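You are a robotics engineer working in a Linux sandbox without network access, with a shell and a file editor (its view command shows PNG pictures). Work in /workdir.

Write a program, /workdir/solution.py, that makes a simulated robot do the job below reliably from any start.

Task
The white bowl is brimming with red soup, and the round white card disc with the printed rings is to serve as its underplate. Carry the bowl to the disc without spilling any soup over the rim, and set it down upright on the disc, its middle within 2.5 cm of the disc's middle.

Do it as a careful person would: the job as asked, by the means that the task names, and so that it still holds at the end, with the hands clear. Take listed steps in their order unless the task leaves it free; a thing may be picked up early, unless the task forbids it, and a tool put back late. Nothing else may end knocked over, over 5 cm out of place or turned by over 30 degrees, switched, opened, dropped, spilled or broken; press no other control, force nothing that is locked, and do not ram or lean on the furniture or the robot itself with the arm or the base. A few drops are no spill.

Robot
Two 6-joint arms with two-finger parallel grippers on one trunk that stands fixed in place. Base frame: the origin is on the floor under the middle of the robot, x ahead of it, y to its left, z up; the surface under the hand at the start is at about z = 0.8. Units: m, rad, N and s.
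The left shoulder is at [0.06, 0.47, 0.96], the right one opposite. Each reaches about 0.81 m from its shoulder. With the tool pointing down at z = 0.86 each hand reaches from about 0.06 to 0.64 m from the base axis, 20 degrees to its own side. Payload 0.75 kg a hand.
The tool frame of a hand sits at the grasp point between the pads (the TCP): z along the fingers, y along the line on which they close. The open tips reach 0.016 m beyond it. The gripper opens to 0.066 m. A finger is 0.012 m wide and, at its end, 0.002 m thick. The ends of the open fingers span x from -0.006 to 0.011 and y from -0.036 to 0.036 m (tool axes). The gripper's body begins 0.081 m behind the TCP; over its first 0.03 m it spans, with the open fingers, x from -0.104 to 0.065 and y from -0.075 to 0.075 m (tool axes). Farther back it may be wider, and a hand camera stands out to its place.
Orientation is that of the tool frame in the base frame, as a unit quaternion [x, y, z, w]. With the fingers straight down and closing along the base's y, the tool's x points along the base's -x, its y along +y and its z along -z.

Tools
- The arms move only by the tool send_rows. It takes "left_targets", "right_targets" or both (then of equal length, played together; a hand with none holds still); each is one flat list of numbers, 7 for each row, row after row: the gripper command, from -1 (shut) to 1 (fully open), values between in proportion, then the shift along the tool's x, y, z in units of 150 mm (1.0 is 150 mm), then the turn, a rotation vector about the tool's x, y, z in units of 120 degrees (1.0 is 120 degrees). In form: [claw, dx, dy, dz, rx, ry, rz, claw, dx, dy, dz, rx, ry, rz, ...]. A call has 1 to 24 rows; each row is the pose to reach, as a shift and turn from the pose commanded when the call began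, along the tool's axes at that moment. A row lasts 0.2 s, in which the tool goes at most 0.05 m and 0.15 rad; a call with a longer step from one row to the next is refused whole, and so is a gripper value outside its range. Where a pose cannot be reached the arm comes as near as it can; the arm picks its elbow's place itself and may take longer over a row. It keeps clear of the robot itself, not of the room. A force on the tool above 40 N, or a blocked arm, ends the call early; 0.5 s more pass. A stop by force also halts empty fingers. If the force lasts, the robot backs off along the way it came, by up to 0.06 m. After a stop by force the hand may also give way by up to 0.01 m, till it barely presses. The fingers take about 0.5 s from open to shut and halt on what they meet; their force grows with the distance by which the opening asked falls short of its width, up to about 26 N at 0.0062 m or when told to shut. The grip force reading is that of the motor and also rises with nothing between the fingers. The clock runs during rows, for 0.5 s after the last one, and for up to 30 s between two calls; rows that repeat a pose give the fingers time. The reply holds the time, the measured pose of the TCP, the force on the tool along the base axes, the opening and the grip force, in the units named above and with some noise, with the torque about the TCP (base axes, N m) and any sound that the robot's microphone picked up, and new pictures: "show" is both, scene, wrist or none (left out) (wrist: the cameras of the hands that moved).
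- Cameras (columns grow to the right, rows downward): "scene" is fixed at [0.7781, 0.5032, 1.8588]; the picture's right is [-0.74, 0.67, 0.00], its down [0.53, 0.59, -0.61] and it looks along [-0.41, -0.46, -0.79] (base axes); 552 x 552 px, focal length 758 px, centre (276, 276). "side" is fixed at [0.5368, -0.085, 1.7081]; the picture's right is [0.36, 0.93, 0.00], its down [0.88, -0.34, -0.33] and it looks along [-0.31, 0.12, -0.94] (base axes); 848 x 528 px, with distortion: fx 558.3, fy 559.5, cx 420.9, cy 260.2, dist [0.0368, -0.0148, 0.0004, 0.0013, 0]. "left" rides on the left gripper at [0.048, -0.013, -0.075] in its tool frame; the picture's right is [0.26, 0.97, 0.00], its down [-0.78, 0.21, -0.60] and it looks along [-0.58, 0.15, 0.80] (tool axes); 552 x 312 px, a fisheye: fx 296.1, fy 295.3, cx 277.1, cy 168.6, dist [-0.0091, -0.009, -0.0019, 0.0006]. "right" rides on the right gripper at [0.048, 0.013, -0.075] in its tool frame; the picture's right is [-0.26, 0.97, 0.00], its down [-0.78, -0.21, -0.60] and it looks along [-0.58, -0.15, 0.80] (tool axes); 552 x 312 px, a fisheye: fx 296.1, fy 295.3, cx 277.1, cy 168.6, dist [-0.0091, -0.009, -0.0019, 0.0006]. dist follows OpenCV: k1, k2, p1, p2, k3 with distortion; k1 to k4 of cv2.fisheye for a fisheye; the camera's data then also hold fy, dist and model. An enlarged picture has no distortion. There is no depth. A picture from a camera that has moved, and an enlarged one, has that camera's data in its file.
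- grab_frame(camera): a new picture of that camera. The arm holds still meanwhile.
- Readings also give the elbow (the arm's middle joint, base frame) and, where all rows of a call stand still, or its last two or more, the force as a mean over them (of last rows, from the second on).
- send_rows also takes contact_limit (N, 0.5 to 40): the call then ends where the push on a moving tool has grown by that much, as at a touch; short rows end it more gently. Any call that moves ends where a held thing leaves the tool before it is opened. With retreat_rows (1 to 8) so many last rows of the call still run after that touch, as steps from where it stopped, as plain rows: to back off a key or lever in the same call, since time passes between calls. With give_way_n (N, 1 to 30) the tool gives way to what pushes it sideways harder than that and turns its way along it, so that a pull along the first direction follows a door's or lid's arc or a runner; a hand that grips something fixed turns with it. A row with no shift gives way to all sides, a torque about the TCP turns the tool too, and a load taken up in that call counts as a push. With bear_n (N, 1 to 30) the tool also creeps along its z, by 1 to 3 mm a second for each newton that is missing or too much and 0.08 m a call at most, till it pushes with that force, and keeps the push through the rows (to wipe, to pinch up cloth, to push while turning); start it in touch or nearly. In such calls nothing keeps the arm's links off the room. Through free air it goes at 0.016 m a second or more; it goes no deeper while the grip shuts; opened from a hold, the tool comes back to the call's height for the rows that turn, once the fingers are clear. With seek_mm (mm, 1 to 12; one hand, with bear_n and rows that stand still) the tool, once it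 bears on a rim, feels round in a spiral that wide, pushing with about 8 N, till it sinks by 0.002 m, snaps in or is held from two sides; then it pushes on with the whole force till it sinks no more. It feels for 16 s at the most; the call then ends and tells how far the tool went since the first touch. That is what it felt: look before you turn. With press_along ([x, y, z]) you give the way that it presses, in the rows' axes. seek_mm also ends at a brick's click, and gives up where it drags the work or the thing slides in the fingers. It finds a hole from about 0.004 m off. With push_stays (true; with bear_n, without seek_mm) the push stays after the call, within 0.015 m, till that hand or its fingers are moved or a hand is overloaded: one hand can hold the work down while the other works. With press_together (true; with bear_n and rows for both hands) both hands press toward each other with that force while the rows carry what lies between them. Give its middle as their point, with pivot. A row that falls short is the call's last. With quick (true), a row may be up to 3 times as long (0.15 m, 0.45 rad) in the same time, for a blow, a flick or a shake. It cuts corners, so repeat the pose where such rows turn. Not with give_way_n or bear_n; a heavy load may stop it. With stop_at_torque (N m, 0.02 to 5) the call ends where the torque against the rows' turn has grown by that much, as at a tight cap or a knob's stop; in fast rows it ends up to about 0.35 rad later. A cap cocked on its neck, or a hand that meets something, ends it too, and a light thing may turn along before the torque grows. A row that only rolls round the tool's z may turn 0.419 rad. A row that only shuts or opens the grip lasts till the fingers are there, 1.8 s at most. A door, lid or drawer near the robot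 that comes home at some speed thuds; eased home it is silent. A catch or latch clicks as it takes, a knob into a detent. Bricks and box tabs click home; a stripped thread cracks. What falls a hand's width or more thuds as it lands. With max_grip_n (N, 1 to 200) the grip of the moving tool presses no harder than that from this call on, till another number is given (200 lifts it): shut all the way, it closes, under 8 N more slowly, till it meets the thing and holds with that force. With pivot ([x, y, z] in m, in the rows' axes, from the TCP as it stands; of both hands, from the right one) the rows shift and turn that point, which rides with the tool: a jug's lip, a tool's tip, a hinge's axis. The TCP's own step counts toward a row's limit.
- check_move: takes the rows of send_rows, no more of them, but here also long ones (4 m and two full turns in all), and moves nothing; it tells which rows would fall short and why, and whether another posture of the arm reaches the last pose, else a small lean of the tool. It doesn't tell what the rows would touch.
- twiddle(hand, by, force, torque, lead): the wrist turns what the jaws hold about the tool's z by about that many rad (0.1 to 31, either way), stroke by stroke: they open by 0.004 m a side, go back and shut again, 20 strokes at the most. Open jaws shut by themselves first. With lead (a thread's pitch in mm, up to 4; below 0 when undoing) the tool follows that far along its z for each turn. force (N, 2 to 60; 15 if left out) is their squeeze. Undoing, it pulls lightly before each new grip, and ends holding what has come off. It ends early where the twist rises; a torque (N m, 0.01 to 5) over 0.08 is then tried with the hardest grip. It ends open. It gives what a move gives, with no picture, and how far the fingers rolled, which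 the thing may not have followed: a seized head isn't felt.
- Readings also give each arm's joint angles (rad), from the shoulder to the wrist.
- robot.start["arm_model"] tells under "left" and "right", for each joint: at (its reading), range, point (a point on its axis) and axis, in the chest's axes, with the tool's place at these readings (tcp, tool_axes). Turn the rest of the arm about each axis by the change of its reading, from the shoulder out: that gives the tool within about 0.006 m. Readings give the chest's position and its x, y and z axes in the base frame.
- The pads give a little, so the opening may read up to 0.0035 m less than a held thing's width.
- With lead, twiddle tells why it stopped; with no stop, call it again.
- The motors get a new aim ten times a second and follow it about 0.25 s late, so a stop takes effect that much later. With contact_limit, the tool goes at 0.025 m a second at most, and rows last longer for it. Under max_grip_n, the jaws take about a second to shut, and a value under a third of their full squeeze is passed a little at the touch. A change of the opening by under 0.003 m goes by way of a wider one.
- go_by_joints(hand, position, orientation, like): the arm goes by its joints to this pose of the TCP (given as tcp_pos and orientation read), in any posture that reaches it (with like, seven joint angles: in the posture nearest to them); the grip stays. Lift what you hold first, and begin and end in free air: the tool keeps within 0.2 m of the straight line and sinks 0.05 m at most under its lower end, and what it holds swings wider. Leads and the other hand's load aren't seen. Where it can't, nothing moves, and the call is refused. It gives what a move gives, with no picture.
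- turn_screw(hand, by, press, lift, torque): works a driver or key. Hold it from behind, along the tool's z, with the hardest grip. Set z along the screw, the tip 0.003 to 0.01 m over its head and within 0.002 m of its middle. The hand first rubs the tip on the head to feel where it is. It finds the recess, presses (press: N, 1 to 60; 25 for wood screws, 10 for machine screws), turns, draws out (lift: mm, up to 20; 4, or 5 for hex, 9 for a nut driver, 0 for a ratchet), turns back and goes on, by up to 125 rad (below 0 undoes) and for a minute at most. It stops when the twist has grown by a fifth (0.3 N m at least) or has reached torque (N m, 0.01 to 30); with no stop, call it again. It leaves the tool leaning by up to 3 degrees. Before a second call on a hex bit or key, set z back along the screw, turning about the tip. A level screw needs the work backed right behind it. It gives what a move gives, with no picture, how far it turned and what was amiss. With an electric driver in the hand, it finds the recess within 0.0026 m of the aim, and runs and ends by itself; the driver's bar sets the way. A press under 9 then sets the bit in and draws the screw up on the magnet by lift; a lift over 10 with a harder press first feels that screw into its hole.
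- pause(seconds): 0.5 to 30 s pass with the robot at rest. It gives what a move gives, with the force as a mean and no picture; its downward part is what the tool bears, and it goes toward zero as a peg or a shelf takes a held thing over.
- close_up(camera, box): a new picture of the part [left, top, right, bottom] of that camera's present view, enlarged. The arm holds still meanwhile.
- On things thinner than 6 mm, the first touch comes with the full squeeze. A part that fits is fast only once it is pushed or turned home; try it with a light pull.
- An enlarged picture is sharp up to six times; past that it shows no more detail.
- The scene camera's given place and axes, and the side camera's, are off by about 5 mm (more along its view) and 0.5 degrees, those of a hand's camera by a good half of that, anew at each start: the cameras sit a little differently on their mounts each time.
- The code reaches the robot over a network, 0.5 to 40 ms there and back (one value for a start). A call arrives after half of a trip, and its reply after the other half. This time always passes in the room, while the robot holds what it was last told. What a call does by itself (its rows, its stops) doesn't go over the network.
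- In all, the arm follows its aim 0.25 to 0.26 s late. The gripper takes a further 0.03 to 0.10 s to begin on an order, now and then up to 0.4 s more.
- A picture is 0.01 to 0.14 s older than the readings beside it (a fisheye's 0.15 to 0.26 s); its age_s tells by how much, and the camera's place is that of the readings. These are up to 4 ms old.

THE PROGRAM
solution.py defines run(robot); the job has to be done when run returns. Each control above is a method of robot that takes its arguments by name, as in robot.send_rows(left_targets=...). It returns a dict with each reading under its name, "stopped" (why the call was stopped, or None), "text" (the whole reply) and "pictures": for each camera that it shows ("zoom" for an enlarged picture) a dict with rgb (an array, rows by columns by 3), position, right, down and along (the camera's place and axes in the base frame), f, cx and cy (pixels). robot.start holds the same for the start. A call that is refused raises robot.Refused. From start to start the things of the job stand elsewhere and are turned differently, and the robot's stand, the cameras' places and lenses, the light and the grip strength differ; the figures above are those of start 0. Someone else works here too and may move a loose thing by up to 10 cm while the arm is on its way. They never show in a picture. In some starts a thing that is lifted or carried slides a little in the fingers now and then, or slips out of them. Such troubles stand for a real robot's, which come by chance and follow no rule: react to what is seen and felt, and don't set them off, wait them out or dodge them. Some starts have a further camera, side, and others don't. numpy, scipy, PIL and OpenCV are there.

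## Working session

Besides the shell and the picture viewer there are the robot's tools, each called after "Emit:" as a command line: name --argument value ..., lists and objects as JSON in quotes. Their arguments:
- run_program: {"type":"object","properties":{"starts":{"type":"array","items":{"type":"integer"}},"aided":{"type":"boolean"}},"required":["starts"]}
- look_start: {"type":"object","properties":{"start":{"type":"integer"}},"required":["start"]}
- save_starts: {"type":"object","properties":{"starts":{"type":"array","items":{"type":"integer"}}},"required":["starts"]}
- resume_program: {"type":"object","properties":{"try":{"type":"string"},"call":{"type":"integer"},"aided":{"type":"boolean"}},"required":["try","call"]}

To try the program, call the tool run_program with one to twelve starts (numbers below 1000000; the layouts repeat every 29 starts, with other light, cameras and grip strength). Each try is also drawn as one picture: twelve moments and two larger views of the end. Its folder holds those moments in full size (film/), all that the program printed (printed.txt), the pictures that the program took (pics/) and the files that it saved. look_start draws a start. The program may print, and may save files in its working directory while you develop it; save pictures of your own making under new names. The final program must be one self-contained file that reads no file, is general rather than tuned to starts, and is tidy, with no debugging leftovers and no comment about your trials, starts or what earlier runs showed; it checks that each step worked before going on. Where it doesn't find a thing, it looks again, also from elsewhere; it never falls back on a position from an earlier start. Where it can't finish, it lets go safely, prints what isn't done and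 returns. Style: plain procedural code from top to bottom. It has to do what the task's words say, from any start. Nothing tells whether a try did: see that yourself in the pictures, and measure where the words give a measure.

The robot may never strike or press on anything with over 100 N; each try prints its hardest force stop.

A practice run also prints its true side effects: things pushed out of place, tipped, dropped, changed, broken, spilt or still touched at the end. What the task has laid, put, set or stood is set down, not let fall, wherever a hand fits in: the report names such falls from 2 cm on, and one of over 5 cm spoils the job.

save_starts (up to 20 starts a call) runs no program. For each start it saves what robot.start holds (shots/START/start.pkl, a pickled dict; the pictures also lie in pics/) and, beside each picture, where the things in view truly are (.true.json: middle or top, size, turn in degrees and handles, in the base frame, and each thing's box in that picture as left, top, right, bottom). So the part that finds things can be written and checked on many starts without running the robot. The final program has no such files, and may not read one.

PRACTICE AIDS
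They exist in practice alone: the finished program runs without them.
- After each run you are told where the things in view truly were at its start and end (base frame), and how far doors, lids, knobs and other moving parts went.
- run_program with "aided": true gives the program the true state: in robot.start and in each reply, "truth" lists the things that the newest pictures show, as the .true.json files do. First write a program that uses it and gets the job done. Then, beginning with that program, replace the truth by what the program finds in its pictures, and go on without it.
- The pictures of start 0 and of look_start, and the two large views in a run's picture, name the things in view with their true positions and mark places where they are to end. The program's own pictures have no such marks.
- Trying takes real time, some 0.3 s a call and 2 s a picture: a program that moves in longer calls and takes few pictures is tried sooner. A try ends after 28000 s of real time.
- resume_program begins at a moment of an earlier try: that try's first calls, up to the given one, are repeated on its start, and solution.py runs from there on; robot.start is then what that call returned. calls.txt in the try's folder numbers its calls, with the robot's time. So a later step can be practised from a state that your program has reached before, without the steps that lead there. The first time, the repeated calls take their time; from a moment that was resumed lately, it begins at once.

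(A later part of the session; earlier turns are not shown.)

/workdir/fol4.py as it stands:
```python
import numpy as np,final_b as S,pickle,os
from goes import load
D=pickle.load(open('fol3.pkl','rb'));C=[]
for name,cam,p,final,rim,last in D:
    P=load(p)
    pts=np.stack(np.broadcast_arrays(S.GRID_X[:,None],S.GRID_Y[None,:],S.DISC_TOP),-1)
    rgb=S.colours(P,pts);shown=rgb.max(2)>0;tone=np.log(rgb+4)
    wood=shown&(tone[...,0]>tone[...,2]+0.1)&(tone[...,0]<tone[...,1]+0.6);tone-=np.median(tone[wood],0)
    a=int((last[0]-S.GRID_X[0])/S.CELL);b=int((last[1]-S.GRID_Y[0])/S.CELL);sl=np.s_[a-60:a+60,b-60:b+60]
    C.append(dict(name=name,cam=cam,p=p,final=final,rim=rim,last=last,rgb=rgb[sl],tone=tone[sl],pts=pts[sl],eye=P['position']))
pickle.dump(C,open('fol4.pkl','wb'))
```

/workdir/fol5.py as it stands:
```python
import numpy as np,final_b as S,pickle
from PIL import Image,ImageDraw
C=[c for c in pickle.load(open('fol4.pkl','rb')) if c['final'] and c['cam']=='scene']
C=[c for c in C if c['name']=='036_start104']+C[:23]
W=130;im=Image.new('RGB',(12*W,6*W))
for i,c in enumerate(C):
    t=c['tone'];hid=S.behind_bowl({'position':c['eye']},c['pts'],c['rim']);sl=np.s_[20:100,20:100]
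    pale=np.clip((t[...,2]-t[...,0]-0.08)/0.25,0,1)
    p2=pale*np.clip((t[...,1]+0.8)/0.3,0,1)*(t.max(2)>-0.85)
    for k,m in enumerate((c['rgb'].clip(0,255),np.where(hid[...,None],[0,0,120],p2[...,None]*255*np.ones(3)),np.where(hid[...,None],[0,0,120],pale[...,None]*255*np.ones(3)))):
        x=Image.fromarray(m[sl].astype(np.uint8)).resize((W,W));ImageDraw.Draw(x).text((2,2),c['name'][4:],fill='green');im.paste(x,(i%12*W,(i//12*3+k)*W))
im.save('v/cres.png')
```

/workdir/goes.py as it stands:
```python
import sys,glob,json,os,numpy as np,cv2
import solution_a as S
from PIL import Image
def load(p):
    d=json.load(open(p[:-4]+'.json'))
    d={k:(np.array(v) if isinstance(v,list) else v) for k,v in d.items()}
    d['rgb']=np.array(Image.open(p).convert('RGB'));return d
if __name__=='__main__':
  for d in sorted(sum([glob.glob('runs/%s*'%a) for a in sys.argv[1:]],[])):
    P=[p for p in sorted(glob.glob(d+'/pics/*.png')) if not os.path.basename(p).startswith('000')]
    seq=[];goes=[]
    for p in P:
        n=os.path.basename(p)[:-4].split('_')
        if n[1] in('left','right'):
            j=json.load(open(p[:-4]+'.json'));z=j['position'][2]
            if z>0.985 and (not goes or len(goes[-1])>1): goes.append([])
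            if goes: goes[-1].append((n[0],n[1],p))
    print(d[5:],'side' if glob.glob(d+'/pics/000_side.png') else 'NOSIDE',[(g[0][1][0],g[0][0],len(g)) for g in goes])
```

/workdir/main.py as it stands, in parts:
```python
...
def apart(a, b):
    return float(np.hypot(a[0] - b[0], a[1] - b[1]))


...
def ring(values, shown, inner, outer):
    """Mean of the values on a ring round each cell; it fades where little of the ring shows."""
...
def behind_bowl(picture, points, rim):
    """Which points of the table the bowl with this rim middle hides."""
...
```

View /workdir/v/cres.png

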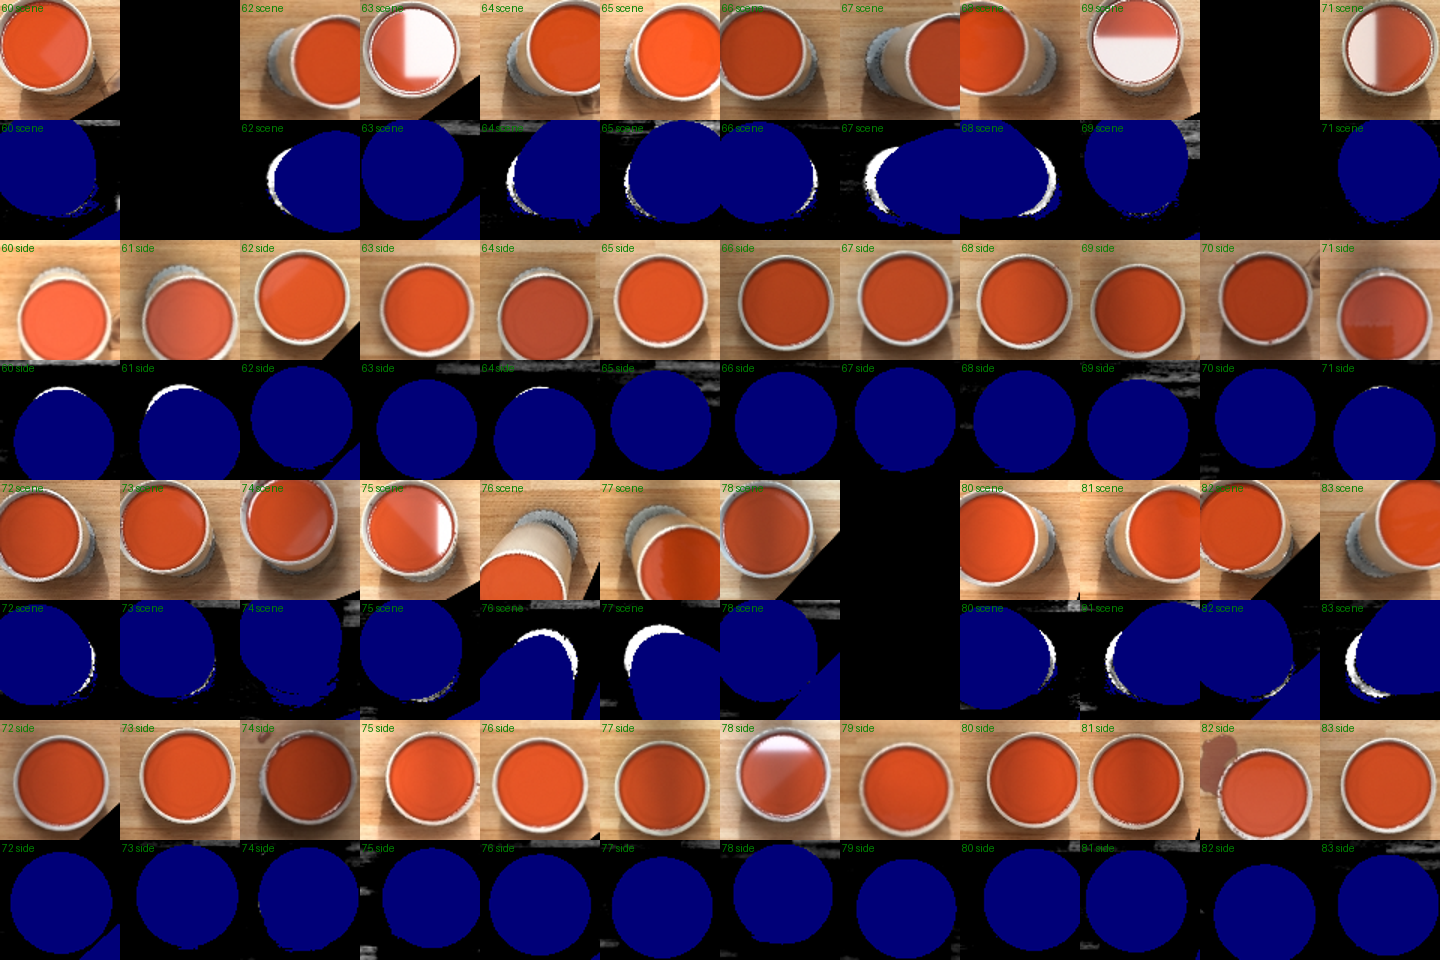

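```bash
cd /workdir; sed -i 's/rgb=rgb\[sl\],tone=tone\[sl\],pts=pts\[sl\]/rgb=rgb[sl].copy(),tone=tone[sl].copy(),pts=pts[sl].astype(np.float32)/' fol4.py; python3 fol4.py && python3 fol5.py
```

```text
(no output)
```

View /workdir/v/cres.png

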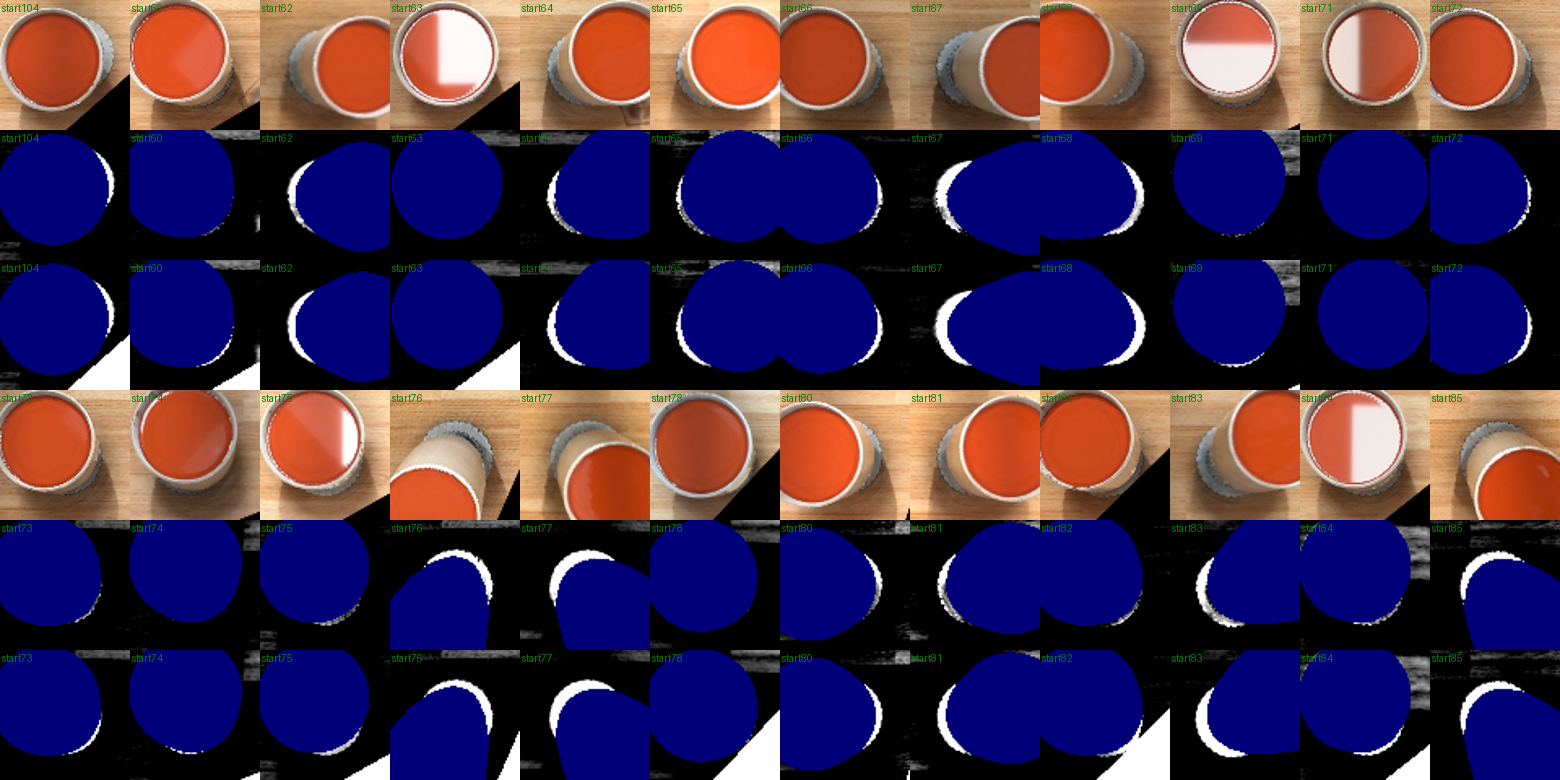

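```bash
cd /workdir; cat > fol6.py <<'E'
import numpy as np,final_b as S,pickle,os,sys
C=pickle.load(open('fol4.pkl','rb'))
def follow(c,last,lam,dark,bias=0.5):
    t=c['tone'];pts=c['pts']
    pale=np.clip((t[...,2]-t[...,0]-0.08)/0.25,0,1)
    shown=(c['rgb'].max(2)>0)&(t.max(2)>dark)&~S.behind_bowl({'position':c['eye']},pts,c['rim'])
    fit=S.ring((pale-bias)*shown,np.ones_like(shown),0.016,0.045).ravel()
    d=np.linalg.norm(pts-last,axis=2).ravel();sc=np.where(d<0.06,fit-lam*d,-1);top=sc.argmax()
    return pts.reshape(-1,3)[top],fit[top],sc[top]-sc[d.argmin()]
for lam,dark in((0.5,-0.85),(0.25,-0.85)):
  print('lam',lam,'dark',dark)
  for fin in(True,False):
    A=[]
    for c in C:
        if c['final']!=fin: continue
        n,f,g=follow(c,c['last'],lam,dark);A.append((S.apart(n,c['last'])*1e3,g,f,c['name'],c['cam'],os.path.basename(c['p'])[:3]))
    A.sort(key=lambda a:-a[1]);print(' final' if fin else ' carry',len(A),'; '.join('%.0fmm g%.3f f%.3f %s %s %s'%a for a in A[:9]))
  B=[]
  for c in C:
    off=S.apart(c['rim'],c['last'])
    if not c['final'] and 0.016<off<0.035:
        n,f,g=follow(c,np.r_[c['rim'][:2],S.DISC_TOP],lam,dark);B.append((off*1e3,S.apart(n,c['rim'])*1e3,S.apart(n,c['last'])*1e3,g,c['cam'][:2]))
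  print(' truly off (off>est/err gain):',' '.join('%.0f>%.0f/%.0f g%.3f%s'%b for b in sorted(B)[::2]))
E
python3 fol6.py
```

```text
lam 0.5 dark -0.85
 final 117 7mm g0.048 f0.110 032_start83 scene 186; 3mm g0.028 f0.064 032_start81 scene 183; 6mm g0.028 f0.037 031_start65 scene 173; 5mm g0.028 f0.057 031_start64 scene 109; 7mm g0.028 f0.110 031_start67 scene 231; 6mm g0.028 f0.090 035_start91 scene 225; 20mm g0.028 f0.037 036_start104 side 255; 6mm g0.025 f0.088 035_start95 scene 176; 3mm g0.025 f0.053 035_start93 scene 178
 carry 299 60mm g0.273 f0.369 036_start102 side 091; 60mm g0.204 f0.234 036_start105 side 076; 60mm g0.170 f0.212 036_start105 side 071; 59mm g0.167 f0.196 031_start69 side 176; 59mm g0.162 f0.193 031_start64 side 076; 60mm g0.161 f0.190 031_start71 side 067; 60mm g0.156 f0.331 031_start64 side 071; 51mm g0.140 f0.165 035_start93 side 147; 49mm g0.140 f0.167 035_start93 side 139
 truly off (off>est/err gain): 17>59/65 g0.006si 17>18/3 g0.104sc 17>49/63 g0.007si 17>0/17 g0.000si 17>18/1 g0.062sc 18>54/72 g0.116sc 18>21/3 g0.154sc 18>1/19 g0.000si 19>18/1 g0.002si 19>19/1 g0.140sc 19>60/67 g0.007si 21>60/67 g0.004si 21>14/10 g0.023si 22>14/9 g0.025sc 22>59/82 g0.038si 23>12/11 g0.043sc 24>26/3 g0.119sc 25>59/79 g0.026si 25>21/7 g0.143sc 28>22/7 g0.141sc 28>58/81 g0.042si 28>29/3 g0.161sc 30>24/6 g0.003si 30>33/3 g0.067si 31>33/2 g0.056si 31>33/2 g0.088si 31>20/12 g0.129sc 31>34/2 g0.199sc 31>20/15 g0.136sc 31>33/2 g0.202sc 32>1/33 g0.000si 32>35/3 g0.173sc 32>59/45 g0.079si 32>1/32 g0.000si 32>34/3 g0.198sc 33>29/4 g0.090sc 33>32/3 g0.126sc 34>36/3 g0.186sc 34>35/1 g0.198sc 34>36/2 g0.246sc 34>34/2 g0.166sc 34>59/38 g0.133si 34>37/3 g0.229sc 35>18/18 g0.107sc 35>36/2 g0.097si
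lam 0.25 dark -0.85
 final 117 7mm g0.050 f0.110 032_start83 scene 186; 20mm g0.032 f0.037 036_start104 side 255; 6mm g0.029 f0.037 031_start65 scene 173; 5mm g0.029 f0.057 031_start64 scene 109; 7mm g0.029 f0.110 031_start67 scene 231; 5mm g0.029 f0.065 032_start81 scene 183; 6mm g0.029 f0.090 035_start91 scene 225; 8mm g0.027 f0.070 036_start103 scene 098; 6mm g0.027 f0.088 035_start95 scene 176
 carry 299 60mm g0.288 f0.369 036_start102 side 091; 60mm g0.219 f0.234 036_start105 side 076; 60mm g0.185 f0.212 036_start105 side 071; 59mm g0.181 f0.196 031_start69 side 176; 59mm g0.177 f0.193 031_start64 side 076; 60mm g0.176 f0.190 031_start71 side 067; 60mm g0.170 f0.331 031_start64 side 071; 55mm g0.153 f0.166 035_start93 side 147; 51mm g0.152 f0.167 035_start93 side 139
 truly off (off>est/err gain): 17>59/65 g0.020si 17>18/3 g0.109sc 17>59/73 g0.021si 17>45/57 g0.010si 17>18/1 g0.067sc 18>54/72 g0.130sc 18>21/3 g0.159sc 18>45/57 g0.010si 19>18/1 g0.006si 19>19/1 g0.144sc 19>60/67 g0.022si 21>60/67 g0.018si 21>60/78 g0.028si 22>14/9 g0.028sc 22>59/82 g0.053si 23>15/9 g0.046sc 24>26/3 g0.126sc 25>59/79 g0.040si 25>21/7 g0.148sc 28>22/7 g0.147sc 28>58/81 g0.057si 28>29/3 g0.168sc 30>27/5 g0.009si 30>33/3 g0.075si 31>33/2 g0.064si 31>33/2 g0.096si 31>20/12 g0.134sc 31>34/2 g0.208sc 31>20/15 g0.141sc 31>33/2 g0.210sc 32>50/62 g0.003si 32>35/3 g0.182sc 32>59/45 g0.094si 32>60/71 g0.007si 32>34/3 g0.206sc 33>34/1 g0.098sc 33>32/3 g0.134sc 34>36/3 g0.195sc 34>35/1 g0.206sc 34>36/2 g0.255sc 34>34/2 g0.174sc 34>59/38 g0.148si 34>37/3 g0.238sc 35>18/18 g0.111sc 35>36/2 g0.106si
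```

```bash
cd /workdir; cat > fol7.py <<'E'
exec(open('fol6.py').read().split('for lam,dark')[0])
for lam in(0.5,0.3):
    A=[]
    for c in C:
        if not c['final']: continue
        n,f,g=follow(c,c['last'],lam,-0.85);A.append((S.apart(n,c['last'])*1e3,S.apart(n,c['rim'])*1e3,S.apart(c['last'],c['rim'])*1e3,g,f,c['name'],c['cam']))
    A.sort(reverse=True);print(lam)
    for a in A[:14]: print('  moved %.0f miss %.0f (was %.0f) g%.3f f%.3f %s %s'%a)
    print('  largest miss',' '.join('%.0f(%s)'%(a[1],a[5][4:]) for a in sorted(A,key=lambda a:-a[1])[:8]))
E
python3 fol7.py; sed -n 1,35p job.py
```

```text
0.5
  moved 20 miss 20 (was 1) g0.028 f0.037 036_start104 side
  moved 20 miss 20 (was 1) g0.019 f0.028 036_start104 scene
  moved 8 miss 11 (was 6) g0.025 f0.070 036_start103 scene
  moved 7 miss 5 (was 2) g0.048 f0.110 032_start83 scene
  moved 7 miss 5 (was 11) g0.015 f0.004 038_start75 scene
  moved 7 miss 6 (was 3) g0.028 f0.110 031_start67 scene
  moved 6 miss 5 (was 1) g0.028 f0.037 031_start65 scene
  moved 6 miss 5 (was 2) g0.001 f0.003 032_start74 scene
  moved 6 miss 4 (was 2) g0.028 f0.090 035_start91 scene
  moved 6 miss 9 (was 3) g0.024 f0.069 036_start107 scene
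  moved 6 miss 6 (was 4) g0.025 f0.088 035_start95 scene
  moved 6 miss 4 (was 2) g0.014 f0.029 036_start101 scene
  moved 5 miss 6 (was 6) g0.016 f0.055 036_start97 scene
  moved 5 miss 3 (was 5) g0.001 f0.003 036_start98 scene
  largest miss 20(start104) 20(start104) 11(start133) 11(start104) 11(start103) 10(start75) 10(start104) 9(start75)
0.3
  moved 20 miss 20 (was 1) g0.031 f0.037 036_start104 side
  moved 20 miss 20 (was 1) g0.023 f0.028 036_start104 scene
  moved 8 miss 11 (was 6) g0.026 f0.070 036_start103 scene
  moved 7 miss 5 (was 2) g0.049 f0.110 032_start83 scene
  moved 7 miss 5 (was 11) g0.016 f0.004 038_start75 scene
  moved 7 miss 6 (was 3) g0.029 f0.110 031_start67 scene
  moved 6 miss 5 (was 1) g0.029 f0.037 031_start65 scene
  moved 6 miss 5 (was 2) g0.001 f0.003 032_start74 scene
  moved 6 miss 4 (was 2) g0.029 f0.090 035_start91 scene
  moved 6 miss 9 (was 3) g0.025 f0.069 036_start107 scene
  moved 6 miss 6 (was 4) g0.026 f0.088 035_start95 scene
  moved 6 miss 4 (was 2) g0.015 f0.029 036_start101 scene
  moved 5 miss 6 (was 6) g0.017 f0.055 036_start97 scene
  moved 5 miss 3 (was 5) g0.002 f0.003 036_start98 scene
  largest miss 20(start104) 20(start104) 11(start133) 11(start104) 11(start103) 10(start75) 10(start104) 9(start75)
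# ---------------------------------------------------------------- keeping track

def look_round(robot, sights, held=None, lifted=0.0, also=()):
    """Note in 'sights' where each camera sees bowl and disc. A held bowl tells each camera's
    'shift' against the hand. Returns whether the disc's middle was seen."""
    seen = False
    for camera in [name for name in ("scene", "side") if name in robot.start["pictures"]] + list(also):
        sight = sights.setdefault(camera, {"bowl": None, "disc": None, "shift": np.zeros(3)})
        picture = grab(robot, camera)
        score, rim = find_bowl(picture, TABLE + BOWL_HEIGHT + lifted)
        dev_bowl = (score, rim)  #DEV
        sight["bowl"] = rim = rim if score > SURE_SCORE else None
        if held is not None:
            if rim is not None and apart(rim, held + sight["shift"]) < 0.03:
                sight["shift"] = rim - held
            rim = np.r_[(held + sight["shift"])[:2], TABLE + BOWL_HEIGHT + lifted]
        score, disc = find_disc(picture, rim)
        report_look(robot, camera, dev_bowl, (score, disc), sight)  #DEV
        if score > SURE_SCORE:
            seen = True
        elif sight["bowl"] is not None and sight["disc"] is not None and apart(sight["bowl"], sight["disc"]) < 0.11:
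            disc = follow_disc(picture, sight["bowl"], sight["disc"])
            if disc is not None: say("FOLLOWED", camera, ((disc - sight["disc"]) * 1e3).round())  #DEV
        else:
            disc = None
        if disc is not None:
            if any(other["disc"] is not None and apart(disc, other["disc"]) > (0.015 if other is sight else 0.04)
                   for other in sights.values()):
                forget(sights, "disc")
            sight["disc"] = disc
    return seen


def forget(sights, thing):
    for sight in sights.values():
```

```bash
cd /workdir && ls && cat mk.py && wc -l main.py job.py solution.py final_b.py
```

```text
an1.py
cal.py
chk.py
ctl.py
det.py
dev.py
e1.py
e10.py
e11.py
e12.py
e13.py
e2.py
e3.py
e4.py
e5.py
e6.py
e7.py
e8.py
e9.py
emu.py
ends.py
ev.py
final_a.py
final_b.py
fol.pkl
fol.py
fol2.py
fol3.pkl
fol3.py
fol4.pkl
fol4.py
fol5.py
fol6.py
fol7.py
goes.py
hs.py
job.py
job_023.py
job_a.py
job_b.py
job_old.py
lib.py
main.py
main_023.py
main_a.py
main_b.py
main_old.py
mk.py
mkres.py
mont.py
path.py
path2.py
pics
plot.py
pm.py
prof.py
rch.py
rec.py
runs
seat.py
seat2.py
seat3.py
shots
sm.py
solution.py
solution_a.py
solution_b.py
solution_dev_023.py
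st1.py
start0
summ.py
sw.py
sw2.py
sw3.py
sw4.py
t1.py
t2.py
t20.py
t3.py
t4.py
t5.py
t6.py
t7.py
t8.py
t9.py
truth.pkl
v
vis.py
vis0.py
x1.py
x2.py
import sys,re
s=open('main.py').read()+open('job.py').read()
if sys.argv[1]=='final': s=''.join(l for l in s.splitlines(True) if '#DEV' not in l)
else: s+='\n'+open('dev.py').read()+'\n'+'\n'.join(sys.argv[2:])+'\n'
open('solution.py','w').write(s)
   451 main.py
   336 job.py
   817 solution.py
   748 final_b.py
  2352 total
```

```bash
cd /workdir && cat main.py
```

```text
"""Carry a brimming bowl of soup to a ringed card disc and set it down on it.

The fixed cameras find bowl and disc. One hand pinches the bowl's wall, carries it
low and slowly, and keeps it level by the soup's edge as its own camera sees it.
Where no one arm reaches both places, the bowl is set down on the way and the
other hand takes it on.
"""
import cv2
import numpy as np
from scipy.ndimage import gaussian_filter1d
from scipy.optimize import least_squares
from scipy.spatial.transform import Rotation

UP = np.array([0.0, 0.0, 1.0])
FINGERS_DOWN = np.diag([-1.0, 1.0, -1.0])
TABLE = 0.8

# The bowl, the soup and the disc (m).
BOWL_HEIGHT = 0.051
RIM_OUTER = 0.0600
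RIM_INNER = 0.0577
RIM_ROUNDING = 0.0011     # the rim is widest this far under its top
WALL_SLOPE = 0.52         # radius lost for each metre down the inside
SOUP_DEPTH = 0.0057       # the soup's edge under the rim
DISC_TOP = TABLE + 0.002

# The pinch on the wall.
FLARE = np.radians(16)    # the wall leans out by this much, and so do the fingers
PINCH_RADIUS = 0.056
PINCH_DEPTH = 0.022       # finger tips under the rim
LEAN = np.radians(9)      # at the first touch the fingers stand this much steeper than the wall
PAD = np.array([0.003, 0.0, 0.005])   # from the TCP to the middle of the pads' hold, in tool axes
WRIST = 0.2               # from the wrist's centre to the TCP

# The arms. Reaches are from the shoulder to the bowl's middle, seen from above.
JOINTS = [0, 1, 3, 4, 5, 6]
SHOULDER, ELBOW = 1, 2
LAG = np.radians([[-0.2, -1.45, -0.35, -0.2, -0.6, -0.3],    # a joint trails its command by this
                  [0.2, 0.65, 0.35, 0.2, 0.0, 0.3]])         # as its angle falls, and as it grows
LOADED_LAG = np.radians([0, -0.6, -0.4, 0, 0, 0])            # and by this more with the bowl
SLACK = np.radians(1.2)   # a stretched arm's shoulder bears neither way this far from sinking
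OVERSHOOT = np.radians(1.7)   # more than a stretched arm's elbow strays from its command
LEAST_BEND = 0.2          # the elbow is never quite straight
EASY_REACH = 0.62
PICK_REACH = 0.668
PLACE_REACH = 0.684
FULL_REACH = 0.703

# The carry: high enough to clear the disc, and so low that a slipping bowl lands before it tips far.
CARRY_HEIGHT = 0.008
CARRY_STEP = 0.04

# The table as seen from above.
CELL = 0.002
GRID_X = np.arange(0.12, 0.86, CELL)
GRID_Y = np.arange(-0.56, 0.56, CELL)
SURE_SCORE = 0.36         # a place that scores less is not taken for the bowl or the disc


# ---------------------------------------------------------------- geometry

def unit(v):
    return np.asarray(v, float) / np.linalg.norm(v)


def turn(vector):
    return Rotation.from_rotvec(vector).as_matrix()


def turn_vector(matrix):
    return Rotation.from_matrix(matrix).as_rotvec()


def between(a, b):
    """Rotation vector that takes the unit vector a to b."""
    axis = np.cross(a, b)
    size = np.linalg.norm(axis)
    return axis * np.arctan2(size, a @ b) / max(size, 1e-12)


def squared_up(matrix):
    left, _, right = np.linalg.svd(matrix)
    return left @ right


def apart(a, b):
    return float(np.hypot(a[0] - b[0], a[1] - b[1]))


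def bearing(origin, point):
    return np.arctan2(point[1] - origin[1], point[0] - origin[0])


# ---------------------------------------------------------------- the arms

def new_hand(robot, side):
    """An arm's model and state."""
    start = robot.start
    model = start["arm_model"][side]
    axes, origin = np.array(start["chest axes"]).T, np.array(start["chest position"])
    angles = np.array(model["at"])[JOINTS]
    points = np.array(model["point"])[JOINTS] @ axes.T + origin
    rotation = squared_up(axes @ np.array(model["tool_axes"]).T)
    position = axes @ model["tcp"] + origin
    limits = np.array(model["range"])[JOINTS]
    limits[ELBOW, 0] = LEAST_BEND
    return {
        "robot": robot, "side": side, "sign": 1 if side == "left" else -1,
        "home": (angles, position, rotation), "points": points, "shoulder": points[SHOULDER],
        "axes": np.array([unit(axes @ model["axis"][j]) for j in JOINTS]),
        "range": limits,
        "angles": angles, "command": angles, "lag": LAG.copy(),
        "position": position, "rotation": rotation, "claw": 1.0, "loaded": False, "stops": 0, "reply": start,
    }


def forward(hand, angles):
    """Position, rotation and Jacobian of the tool at these joint angles."""
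    home, position, rotation = hand["home"]
    moved, shift, axes, points = np.eye(3), np.zeros(3), [], []
    for axis, point, change in zip(hand["axes"], hand["points"], angles - home):
        axes.append(moved @ axis)
        points.append(moved @ point + shift)
        joint = turn(axis * change)
        shift = shift + moved @ (point - joint @ point)
        moved = moved @ joint
    position = moved @ position + shift
    jacobian = np.vstack([np.cross(axes, position - np.array(points)).T, np.array(axes).T])
    return position, moved @ rotation, jacobian


def inverse(hand, position, rotation, angles):
    """The joint angles next to the given ones that bring the tool nearest to a pose."""
    low, high = hand["range"].T
    for _ in range(60):
        at, turned, jacobian = forward(hand, angles)
        error = np.r_[position - at, turn_vector(rotation @ turned.T)]
        step = np.linalg.lstsq(jacobian, error, rcond=1e-4)[0]
        free = np.where(step < 0, angles > low, angles < high)
        step = np.linalg.lstsq(jacobian * free, error, rcond=1e-4)[0]
        size = np.abs(step).max()
        if size < 1e-6:
            break
        angles = np.clip(angles + step * min(1, 0.3 / size), low, high)
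    return angles


def with_rotation(hand, angles, rotation):
    """The same place of the wrist, with the tool turned to this rotation."""
    position, turned, _ = forward(hand, angles)
    return inverse(hand, position + WRIST * (rotation - turned)[:, 2], rotation, angles)


def play(hand, commands, claw=None, **options):
    """Send joint commands as rows and read where the arm has got to. False if it did not get through them."""
    side = hand["side"]
    hand["claw"] = hand["claw"] if claw is None else claw
    origin, axes, _ = forward(hand, hand["command"])
    rows = []
    for command in commands:
        position, rotation, _ = forward(hand, command)
        rows += [hand["claw"], *(axes.T @ (position - origin) / 0.15),
                 *(turn_vector(axes.T @ rotation) / np.radians(120))]
    options[side + "_targets"] = [float(value) for value in rows]
    try:
        reply = hand["reply"] = hand["robot"].send_rows(**{"show": "none", **options})
    except hand["robot"].Refused as refusal:
        print("A move was refused:", refusal)
        hand["command"] = hand["angles"]
        return False
    hand["position"] = np.array(reply[side + "_tcp_pos"])
    hand["rotation"] = Rotation.from_quat(reply[side + "_orientation"]).as_matrix()
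    hand["angles"] = inverse(hand, hand["position"], hand["rotation"],
                             np.array(reply[side + "_joint angles"])[JOINTS])
    done = not reply["stopped"] and "out of reach" not in reply["text"]
    hand["command"] = commands[-1] if done else hand["angles"]
    if not done: say("STOPPED", reply["stopped"], [l for l in reply["text"].splitlines() if "out of reach" in l])  #DEV
    return done


def stretched(hand, angles):
    """Whether the arm is so straight that the friction of shoulder and elbow, when they work
    against each other, reads as a force large enough to stop it."""
    return angles[ELBOW] < np.radians(56 if hand["loaded"] else 42)


def sweep(hand, goal, speed, way=None):
    """Go to joint angles in one smooth stroke, with the joints' friction taken up first.
    'way' makes shoulder and elbow both bear up (-1) or down (+1), moving or not,
    but for the resting shoulder of a stretched arm, which goes slack."""
    begin = hand["angles"]
    change = goal - begin
    ways = np.sign(change) * (np.abs(change) > np.radians([0.08, 0.12, 0.12, 0.1, 0.1, 0.1]))
    far = stretched(hand, np.minimum(begin, goal))
    slack = far and not ways[SHOULDER]
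    if way:
        ways[[SHOULDER, ELBOW]] = 0 if slack else way, way
    poses = [forward(hand, begin + share * change) for share in np.linspace(0, 1, 9)]
    length = 8 * max(np.linalg.norm(a[0] - b[0]) for a, b in zip(poses, poses[1:]))
    angle = 8 * max(np.linalg.norm(turn_vector(a[1] @ b[1].T)) for a, b in zip(poses, poses[1:]))
    count = max(4, int(np.ceil(max(length, angle / 3) / speed / 0.2)))
    if count > 21:
        return sweep(hand, begin + change / 2, speed, way) and sweep(hand, goal, speed, way)

    before = hand["command"] - begin
    row, joint = (ways > 0).astype(int), np.arange(6)
    lag = np.where(ways != 0, hand["lag"][row, joint], before)
    if slack:
        lag[SHOULDER] = hand["lag"][1, SHOULDER] - SLACK
    commands = [begin + (before + lag) / 2, begin + lag]
    commands += [begin + lag + change * (1 - np.cos(np.pi * i / count)) / 2 for i in range(1, count + 1)]
    dev_j = np.array(hand["reply"][hand["side"] + "_joint angles"])  #DEV
    if not play(hand, commands + commands[-1:]):
        log_sweep(hand, begin, goal, ways, lag, dev_j, False)  #DEV
        hand["lag"] = LAG + LOADED_LAG * hand["loaded"]
        hand["stops"] += 1
        return False

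    log_sweep(hand, begin, goal, ways, lag, dev_j, True)  #DEV
    surprise = np.clip((hand["command"] - hand["angles"] - lag) * (ways != 0), -0.02, 0.02)
    hand["lag"][row, joint] += surprise
    if not (far and way):
        hand["lag"][1 - row, joint] += surprise * np.where(joint == SHOULDER, 0.3, 0.6)
    hand["lag"] = np.array([np.minimum(*hand["lag"]), np.maximum(*hand["lag"])])
    return True


def strains(hand, goal):
    """Whether shoulder and elbow would work against each other in a stretched arm."""
    change = goal - hand["angles"]
    return change[SHOULDER] * change[ELBOW] < 0 and stretched(hand, np.minimum(hand["angles"], goal))


def travel(hand, goal, speed):
    """Go to joint angles; a stretched arm goes in an arch, its two big joints first up and then down."""
    if not strains(hand, goal):
        return sweep(hand, goal, speed)
    middle = (hand["angles"] + goal) / 2
    if abs(goal[ELBOW] - hand["angles"][ELBOW]) > np.radians(25):
        return travel(hand, middle, speed) and travel(hand, goal, speed)
    halfway = forward(hand, middle)[1]
    middle[[SHOULDER, ELBOW]] = np.minimum(hand["angles"], goal)[[SHOULDER, ELBOW]] - [0, OVERSHOOT]
    return sweep(hand, with_rotation(hand, middle, halfway), speed, -1) and sweep(hand, goal, speed, 1)


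def glide(hand, position, rotation, speed):
    return travel(hand, inverse(hand, position, rotation, hand["angles"]), speed)


def set_opening(hand, opening, rows=1, **options):
    play(hand, [hand["command"]] * rows, claw=min(opening / 0.033 - 1, 1.0), **options)
    return hand["reply"][hand["side"] + "_opening"]


def park(hand):
    """Take the hand up and to its own side, fingers down."""
    if abs(hand["position"][1]) > 0.5:
        glide(hand, np.r_[hand["position"][:2], 1.2], hand["rotation"], 0.12)
    place = np.array([0.33, 0.42 * hand["sign"], 1.1])
    for _ in range(3):
        if np.linalg.norm(hand["position"] - place) > 0.02:
            glide(hand, place, FINGERS_DOWN, 0.13)


# ---------------------------------------------------------------- pictures

def project(picture, points):
    """Pixel places of points given in the base frame."""
    rays = points - picture["position"]
    x, y, z = rays @ picture["right"], rays @ picture["down"], rays @ picture["along"]
    if picture.get("model") == "fisheye":
        radius = np.hypot(x, y) + 1e-12
        angle = np.minimum(np.arctan2(radius, z), 1.4)
        scale = angle * np.polyval([*picture["dist"][::-1], 1], angle ** 2) / radius
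        u, v = x * scale, y * scale
    else:
        u, v = x / np.maximum(z, 1e-3), y / np.maximum(z, 1e-3)
        if picture.get("model"):
            k1, k2, p1, p2, k3 = picture["dist"]
            square = np.minimum(u * u + v * v, 1.5)
            scale = np.polyval([k3, k2, k1, 1], square)
            u, v = (u * scale + 2 * p1 * u * v + p2 * (square + 2 * u * u),
                    v * scale + p1 * (square + 2 * v * v) + 2 * p2 * u * v)
    return np.stack([picture["cx"] + picture["f"] * u,
                     picture["cy"] + picture.get("fy", picture["f"]) * v], -1)


def colours(picture, points):
    """The picture's colours at an array of points; black outside of it."""
    pixels = np.clip(project(picture, points) - 0.5, -9, 9999).astype(np.float32)
    return cv2.remap(picture["rgb"].astype(np.float32), pixels[..., 0], pixels[..., 1], cv2.INTER_LINEAR)


def grab(robot, camera):
    return robot.grab_frame(camera=camera)["pictures"][camera]


def plan_view(picture, height):
    """A level plane seen from above: where it is redder and where paler than the wood, and
    where it shows at all, neither outside the picture nor behind the dark arms."""
    points = np.stack(np.broadcast_arrays(GRID_X[:, None], GRID_Y[None, :], height), -1)
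    rgb = colours(picture, points)
    shown = (rgb.max(2) > 0) & ((points - picture["position"]) @ picture["along"] > 0.02)
    tone = np.log(rgb + 4)
    wood = shown & (tone[..., 0] > tone[..., 2] + 0.1) & (tone[..., 0] < tone[..., 1] + 0.6)
    tone -= np.median(tone[wood], 0) if wood.any() else 10
    red = np.clip((tone[..., 0] - tone[..., 1] - 0.15) / 0.25, 0, 1)
    pale = np.clip((tone[..., 2] - tone[..., 0] - 0.08) / 0.25, 0, 1) * np.clip((tone[..., 1] + 0.8) / 0.3, 0, 1)
    return red, pale, shown & (tone.max(2) > -0.85), points


def ring(values, shown, inner, outer):
    """Mean of the values on a ring round each cell; it fades where little of the ring shows."""
    steps = np.arange(-40, 41) * CELL
    radius = np.hypot(steps[:, None], steps)
    kernel = np.clip((outer - radius) / CELL + 0.5, 0, 1) * np.clip((radius - inner) / CELL + 0.5, 0, 1)
    total, share = (cv2.filter2D(layer.astype(np.float32), -1, kernel / kernel.sum(),
                                 borderType=cv2.BORDER_CONSTANT) for layer in (values * shown, shown))
    return total / np.maximum(share, 0.6)


def best_place(scores, points):
    """The highest score and the middle of its peak."""
    top = np.unravel_index(scores.argmax(), scores.shape)
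    near = np.linalg.norm(points - points[top], axis=2) < 0.007
    weights = np.maximum(scores[near] - 0.85 * scores[top], 0) + 1e-9
    return float(scores[top]), np.average(points[near], 0, weights)


def find_bowl(picture, rim_height=TABLE + BOWL_HEIGHT):
    """Score and place of a red round, or one white with glare, inside a pale ring."""
    red, pale, shown, points = plan_view(picture, rim_height)
    filled = ring(np.maximum(red, 0.6 * pale), shown, -1, 0.050)
    soup_edge = ring(red, shown, 0.042, 0.051) - ring(red, shown, 0.059, 0.068)
    rim = ring(pale, shown, 0.054, 0.061) - 0.7 * ring(pale, shown, 0.068, 0.078)
    some_red = 0.7 + 0.3 * np.minimum(10 * ring(red, shown, -1, 0.056), 1)
    return best_place(filled * (soup_edge + rim) / 2 * some_red, points)


def behind_bowl(picture, points, rim):
    """Which points of the table the bowl with this rim middle hides."""
    eye = picture["position"]
    hidden = np.zeros(points.shape[:2], bool)
    for drop, radius in ((0, 0.064), (0.012, 0.060), (0.025, 0.055), (0.038, 0.046), (0.049, 0.035)):
        crossing = eye + (points - eye) * (eye[2] - rim[2] + drop) / (eye[2] - points[..., 2:])
        hidden |= np.linalg.norm(crossing[..., :2] - rim[:2], axis=2) < radius
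    return hidden


def find_disc(picture, rim=None):
    """Score and place of a pale round of the disc's size with a yellow-ringed hole in it."""
    _, pale, shown, points = plan_view(picture, DISC_TOP)
    if rim is not None:
        shown &= ~behind_bowl(picture, points, rim)
    hole = ring(pale, shown, 0.017, 0.027) - ring(pale, shown, -1, 0.015)
    edge = ring(pale, shown, 0.028, 0.045) - ring(pale, shown, 0.048, 0.060)
    return best_place(np.maximum(hole, 0) * np.maximum(edge, 0) * ring(1 - pale, shown, -1, 0.015), points)


def follow_disc(picture, rim, last):
    """A new place for a disc whose middle the bowl hides, if the part that shows plainly calls for one."""
    _, pale, shown, points = plan_view(picture, DISC_TOP)
    shown &= ~behind_bowl(picture, points, rim)
    fit = ring((pale - 0.5) * shown, np.ones_like(shown), 0.016, 0.045).ravel()
    distance = np.linalg.norm(points - last, axis=2).ravel()
    scores = np.where(distance < 0.06, fit - 0.5 * distance, -1)
    top = scores.argmax()
    return points.reshape(-1, 3)[top] if fit[top] > 0.04 and scores[top] > scores[distance.argmin()] + 0.03 else None


def spokes(normal, count):
    first = unit(np.cross([0, 1.0, 0], normal))
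    angles = np.arange(count) * 2 * np.pi / count
    return np.outer(np.cos(angles), first) + np.outer(np.sin(angles), np.cross(normal, first))


def rim_edges(picture, bowl, span):
    """Rays to the red-to-white and the white-to-table edges within a span of where they should be."""
    centre, normal = bowl["centre"], bowl["normal"]
    ways = spokes(normal, 120)
    eye = picture["position"] - centre
    slant = (ways @ eye - RIM_INNER) / (eye @ normal)
    wall = np.maximum(bowl["depth"] + RIM_INNER * (ways @ bowl["up"]), 0) * (WALL_SLOPE - slant)
    offsets = np.arange(-span - 0.003, span + 0.003, 1e-4)
    row, column = np.arange(len(ways))[:, None], np.arange(len(offsets))
    edges = []
    for inner, radius in ((True, RIM_INNER - np.maximum(wall, 0)),
                          (False, np.maximum(RIM_INNER, RIM_OUTER + RIM_ROUNDING * slant))):
        points = centre + ways[:, None] * (radius[:, None] + offsets)[..., None]
        rgb = colours(picture, points) + 1
        pixels = np.linalg.norm(project(picture, points[:, 0]) - project(picture, points[:, -1]), axis=1)
        gap = np.clip(2 * len(offsets) / np.maximum(pixels, 1), 6, 22).astype(int)[:, None]
        inside = rgb[row, np.maximum(column - gap, 0)]
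        outside = rgb[row, np.minimum(column + gap, len(offsets) - 1)]
        pale_in, pale_out = inside[..., 2] / inside[..., 0], outside[..., 2] / outside[..., 0]
        if inner:
            slope = gaussian_filter1d(rgb[..., 1] + rgb[..., 2], 3, axis=1, order=1)
            fits = (inside[..., 0] > 60) & (inside[..., 1] < 0.68 * inside[..., 0]) & (outside[..., 2] > 60)
            fits &= (pale_out > np.maximum(pale_in + 0.22, 0.55)) & ((wall > 0.0015) | (wall < 0))[:, None]
        else:
            slope = -gaussian_filter1d(rgb[..., 2], 3, axis=1, order=1)
            fits = (inside[..., 2] > 70) & (pale_in > 0.66) & (pale_out < pale_in - 0.1)
            fits &= (outside[..., 0] > 55) & (outside[..., 1] > 0.45 * outside[..., 0])
        fits &= (np.abs(offsets) < span) & (slope >= np.roll(slope, 1, 1)) & (slope >= np.roll(slope, -1, 1))
        strength = slope * fits
        edges.append(points[row[:, 0], strength.argmax(1)][strength.max(1) > 0.3] - picture["position"])
    return edges


def fit_bowl(picture, guess, spread, spans):
    """Fit the bowl to its edges: the rim's 'centre' and 'normal', the soup's 'up' and 'depth'.
    'spread' says how far these four may be from the guess. None if too little of it shows."""
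    eye = picture["position"]
    across = spokes(guess["normal"], 4)[:2]

    def bowl_of(x):
        x = x * np.repeat(spread, [3, 2, 2, 1])
        normal = unit(guess["normal"] + x[3:5] @ across)
        up = unit(normal + guess["up"] - guess["normal"] + x[5:7] @ across)
        return {"centre": guess["centre"] + x[:3], "normal": normal, "up": up, "depth": guess["depth"] + x[7]}

    def meet(rays, bowl, drop, plane):
        """Radius and height, in the bowl's own axes, where the rays meet a plane under the rim."""
        origin = eye - bowl["centre"]
        points = origin - rays * ((origin + drop * bowl["normal"]) @ plane / (rays @ plane))[:, None]
        height = points @ bowl["normal"]
        return np.linalg.norm(points - np.outer(height, bowl["normal"]), axis=1), height

    def misses(x):
        bowl = bowl_of(x)
        normal = bowl["normal"]
        radius, height = meet(inner, bowl, bowl["depth"], bowl["up"])
        soup = np.maximum(radius - WALL_SLOPE * height, meet(inner, bowl, 0, normal)[0]) - RIM_INNER
        rim = np.minimum(meet(outer, bowl, RIM_ROUNDING, normal)[0] - RIM_OUTER,
                         meet(outer, bowl, 0, normal)[0] - RIM_INNER)
        return np.r_[soup, rim]

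    def costs(x):
        miss = misses(x) / max(span / 10, 0.0003)
        return np.r_[0.5 * np.sign(miss) * np.sqrt(np.log1p(miss ** 2)), x]

    x = np.zeros(8)
    for span in spans:
        inner, outer = rim_edges(picture, bowl_of(x), span)
        if len(inner) + len(outer) < 25:
            return None
        x = least_squares(costs, x, max_nfev=25).x
    good = np.abs(misses(x)) < 0.0006
    return {**bowl_of(x), "soup_points": int(good[:len(inner)].sum()), "rim_points": int(good[len(inner):].sum())}
```

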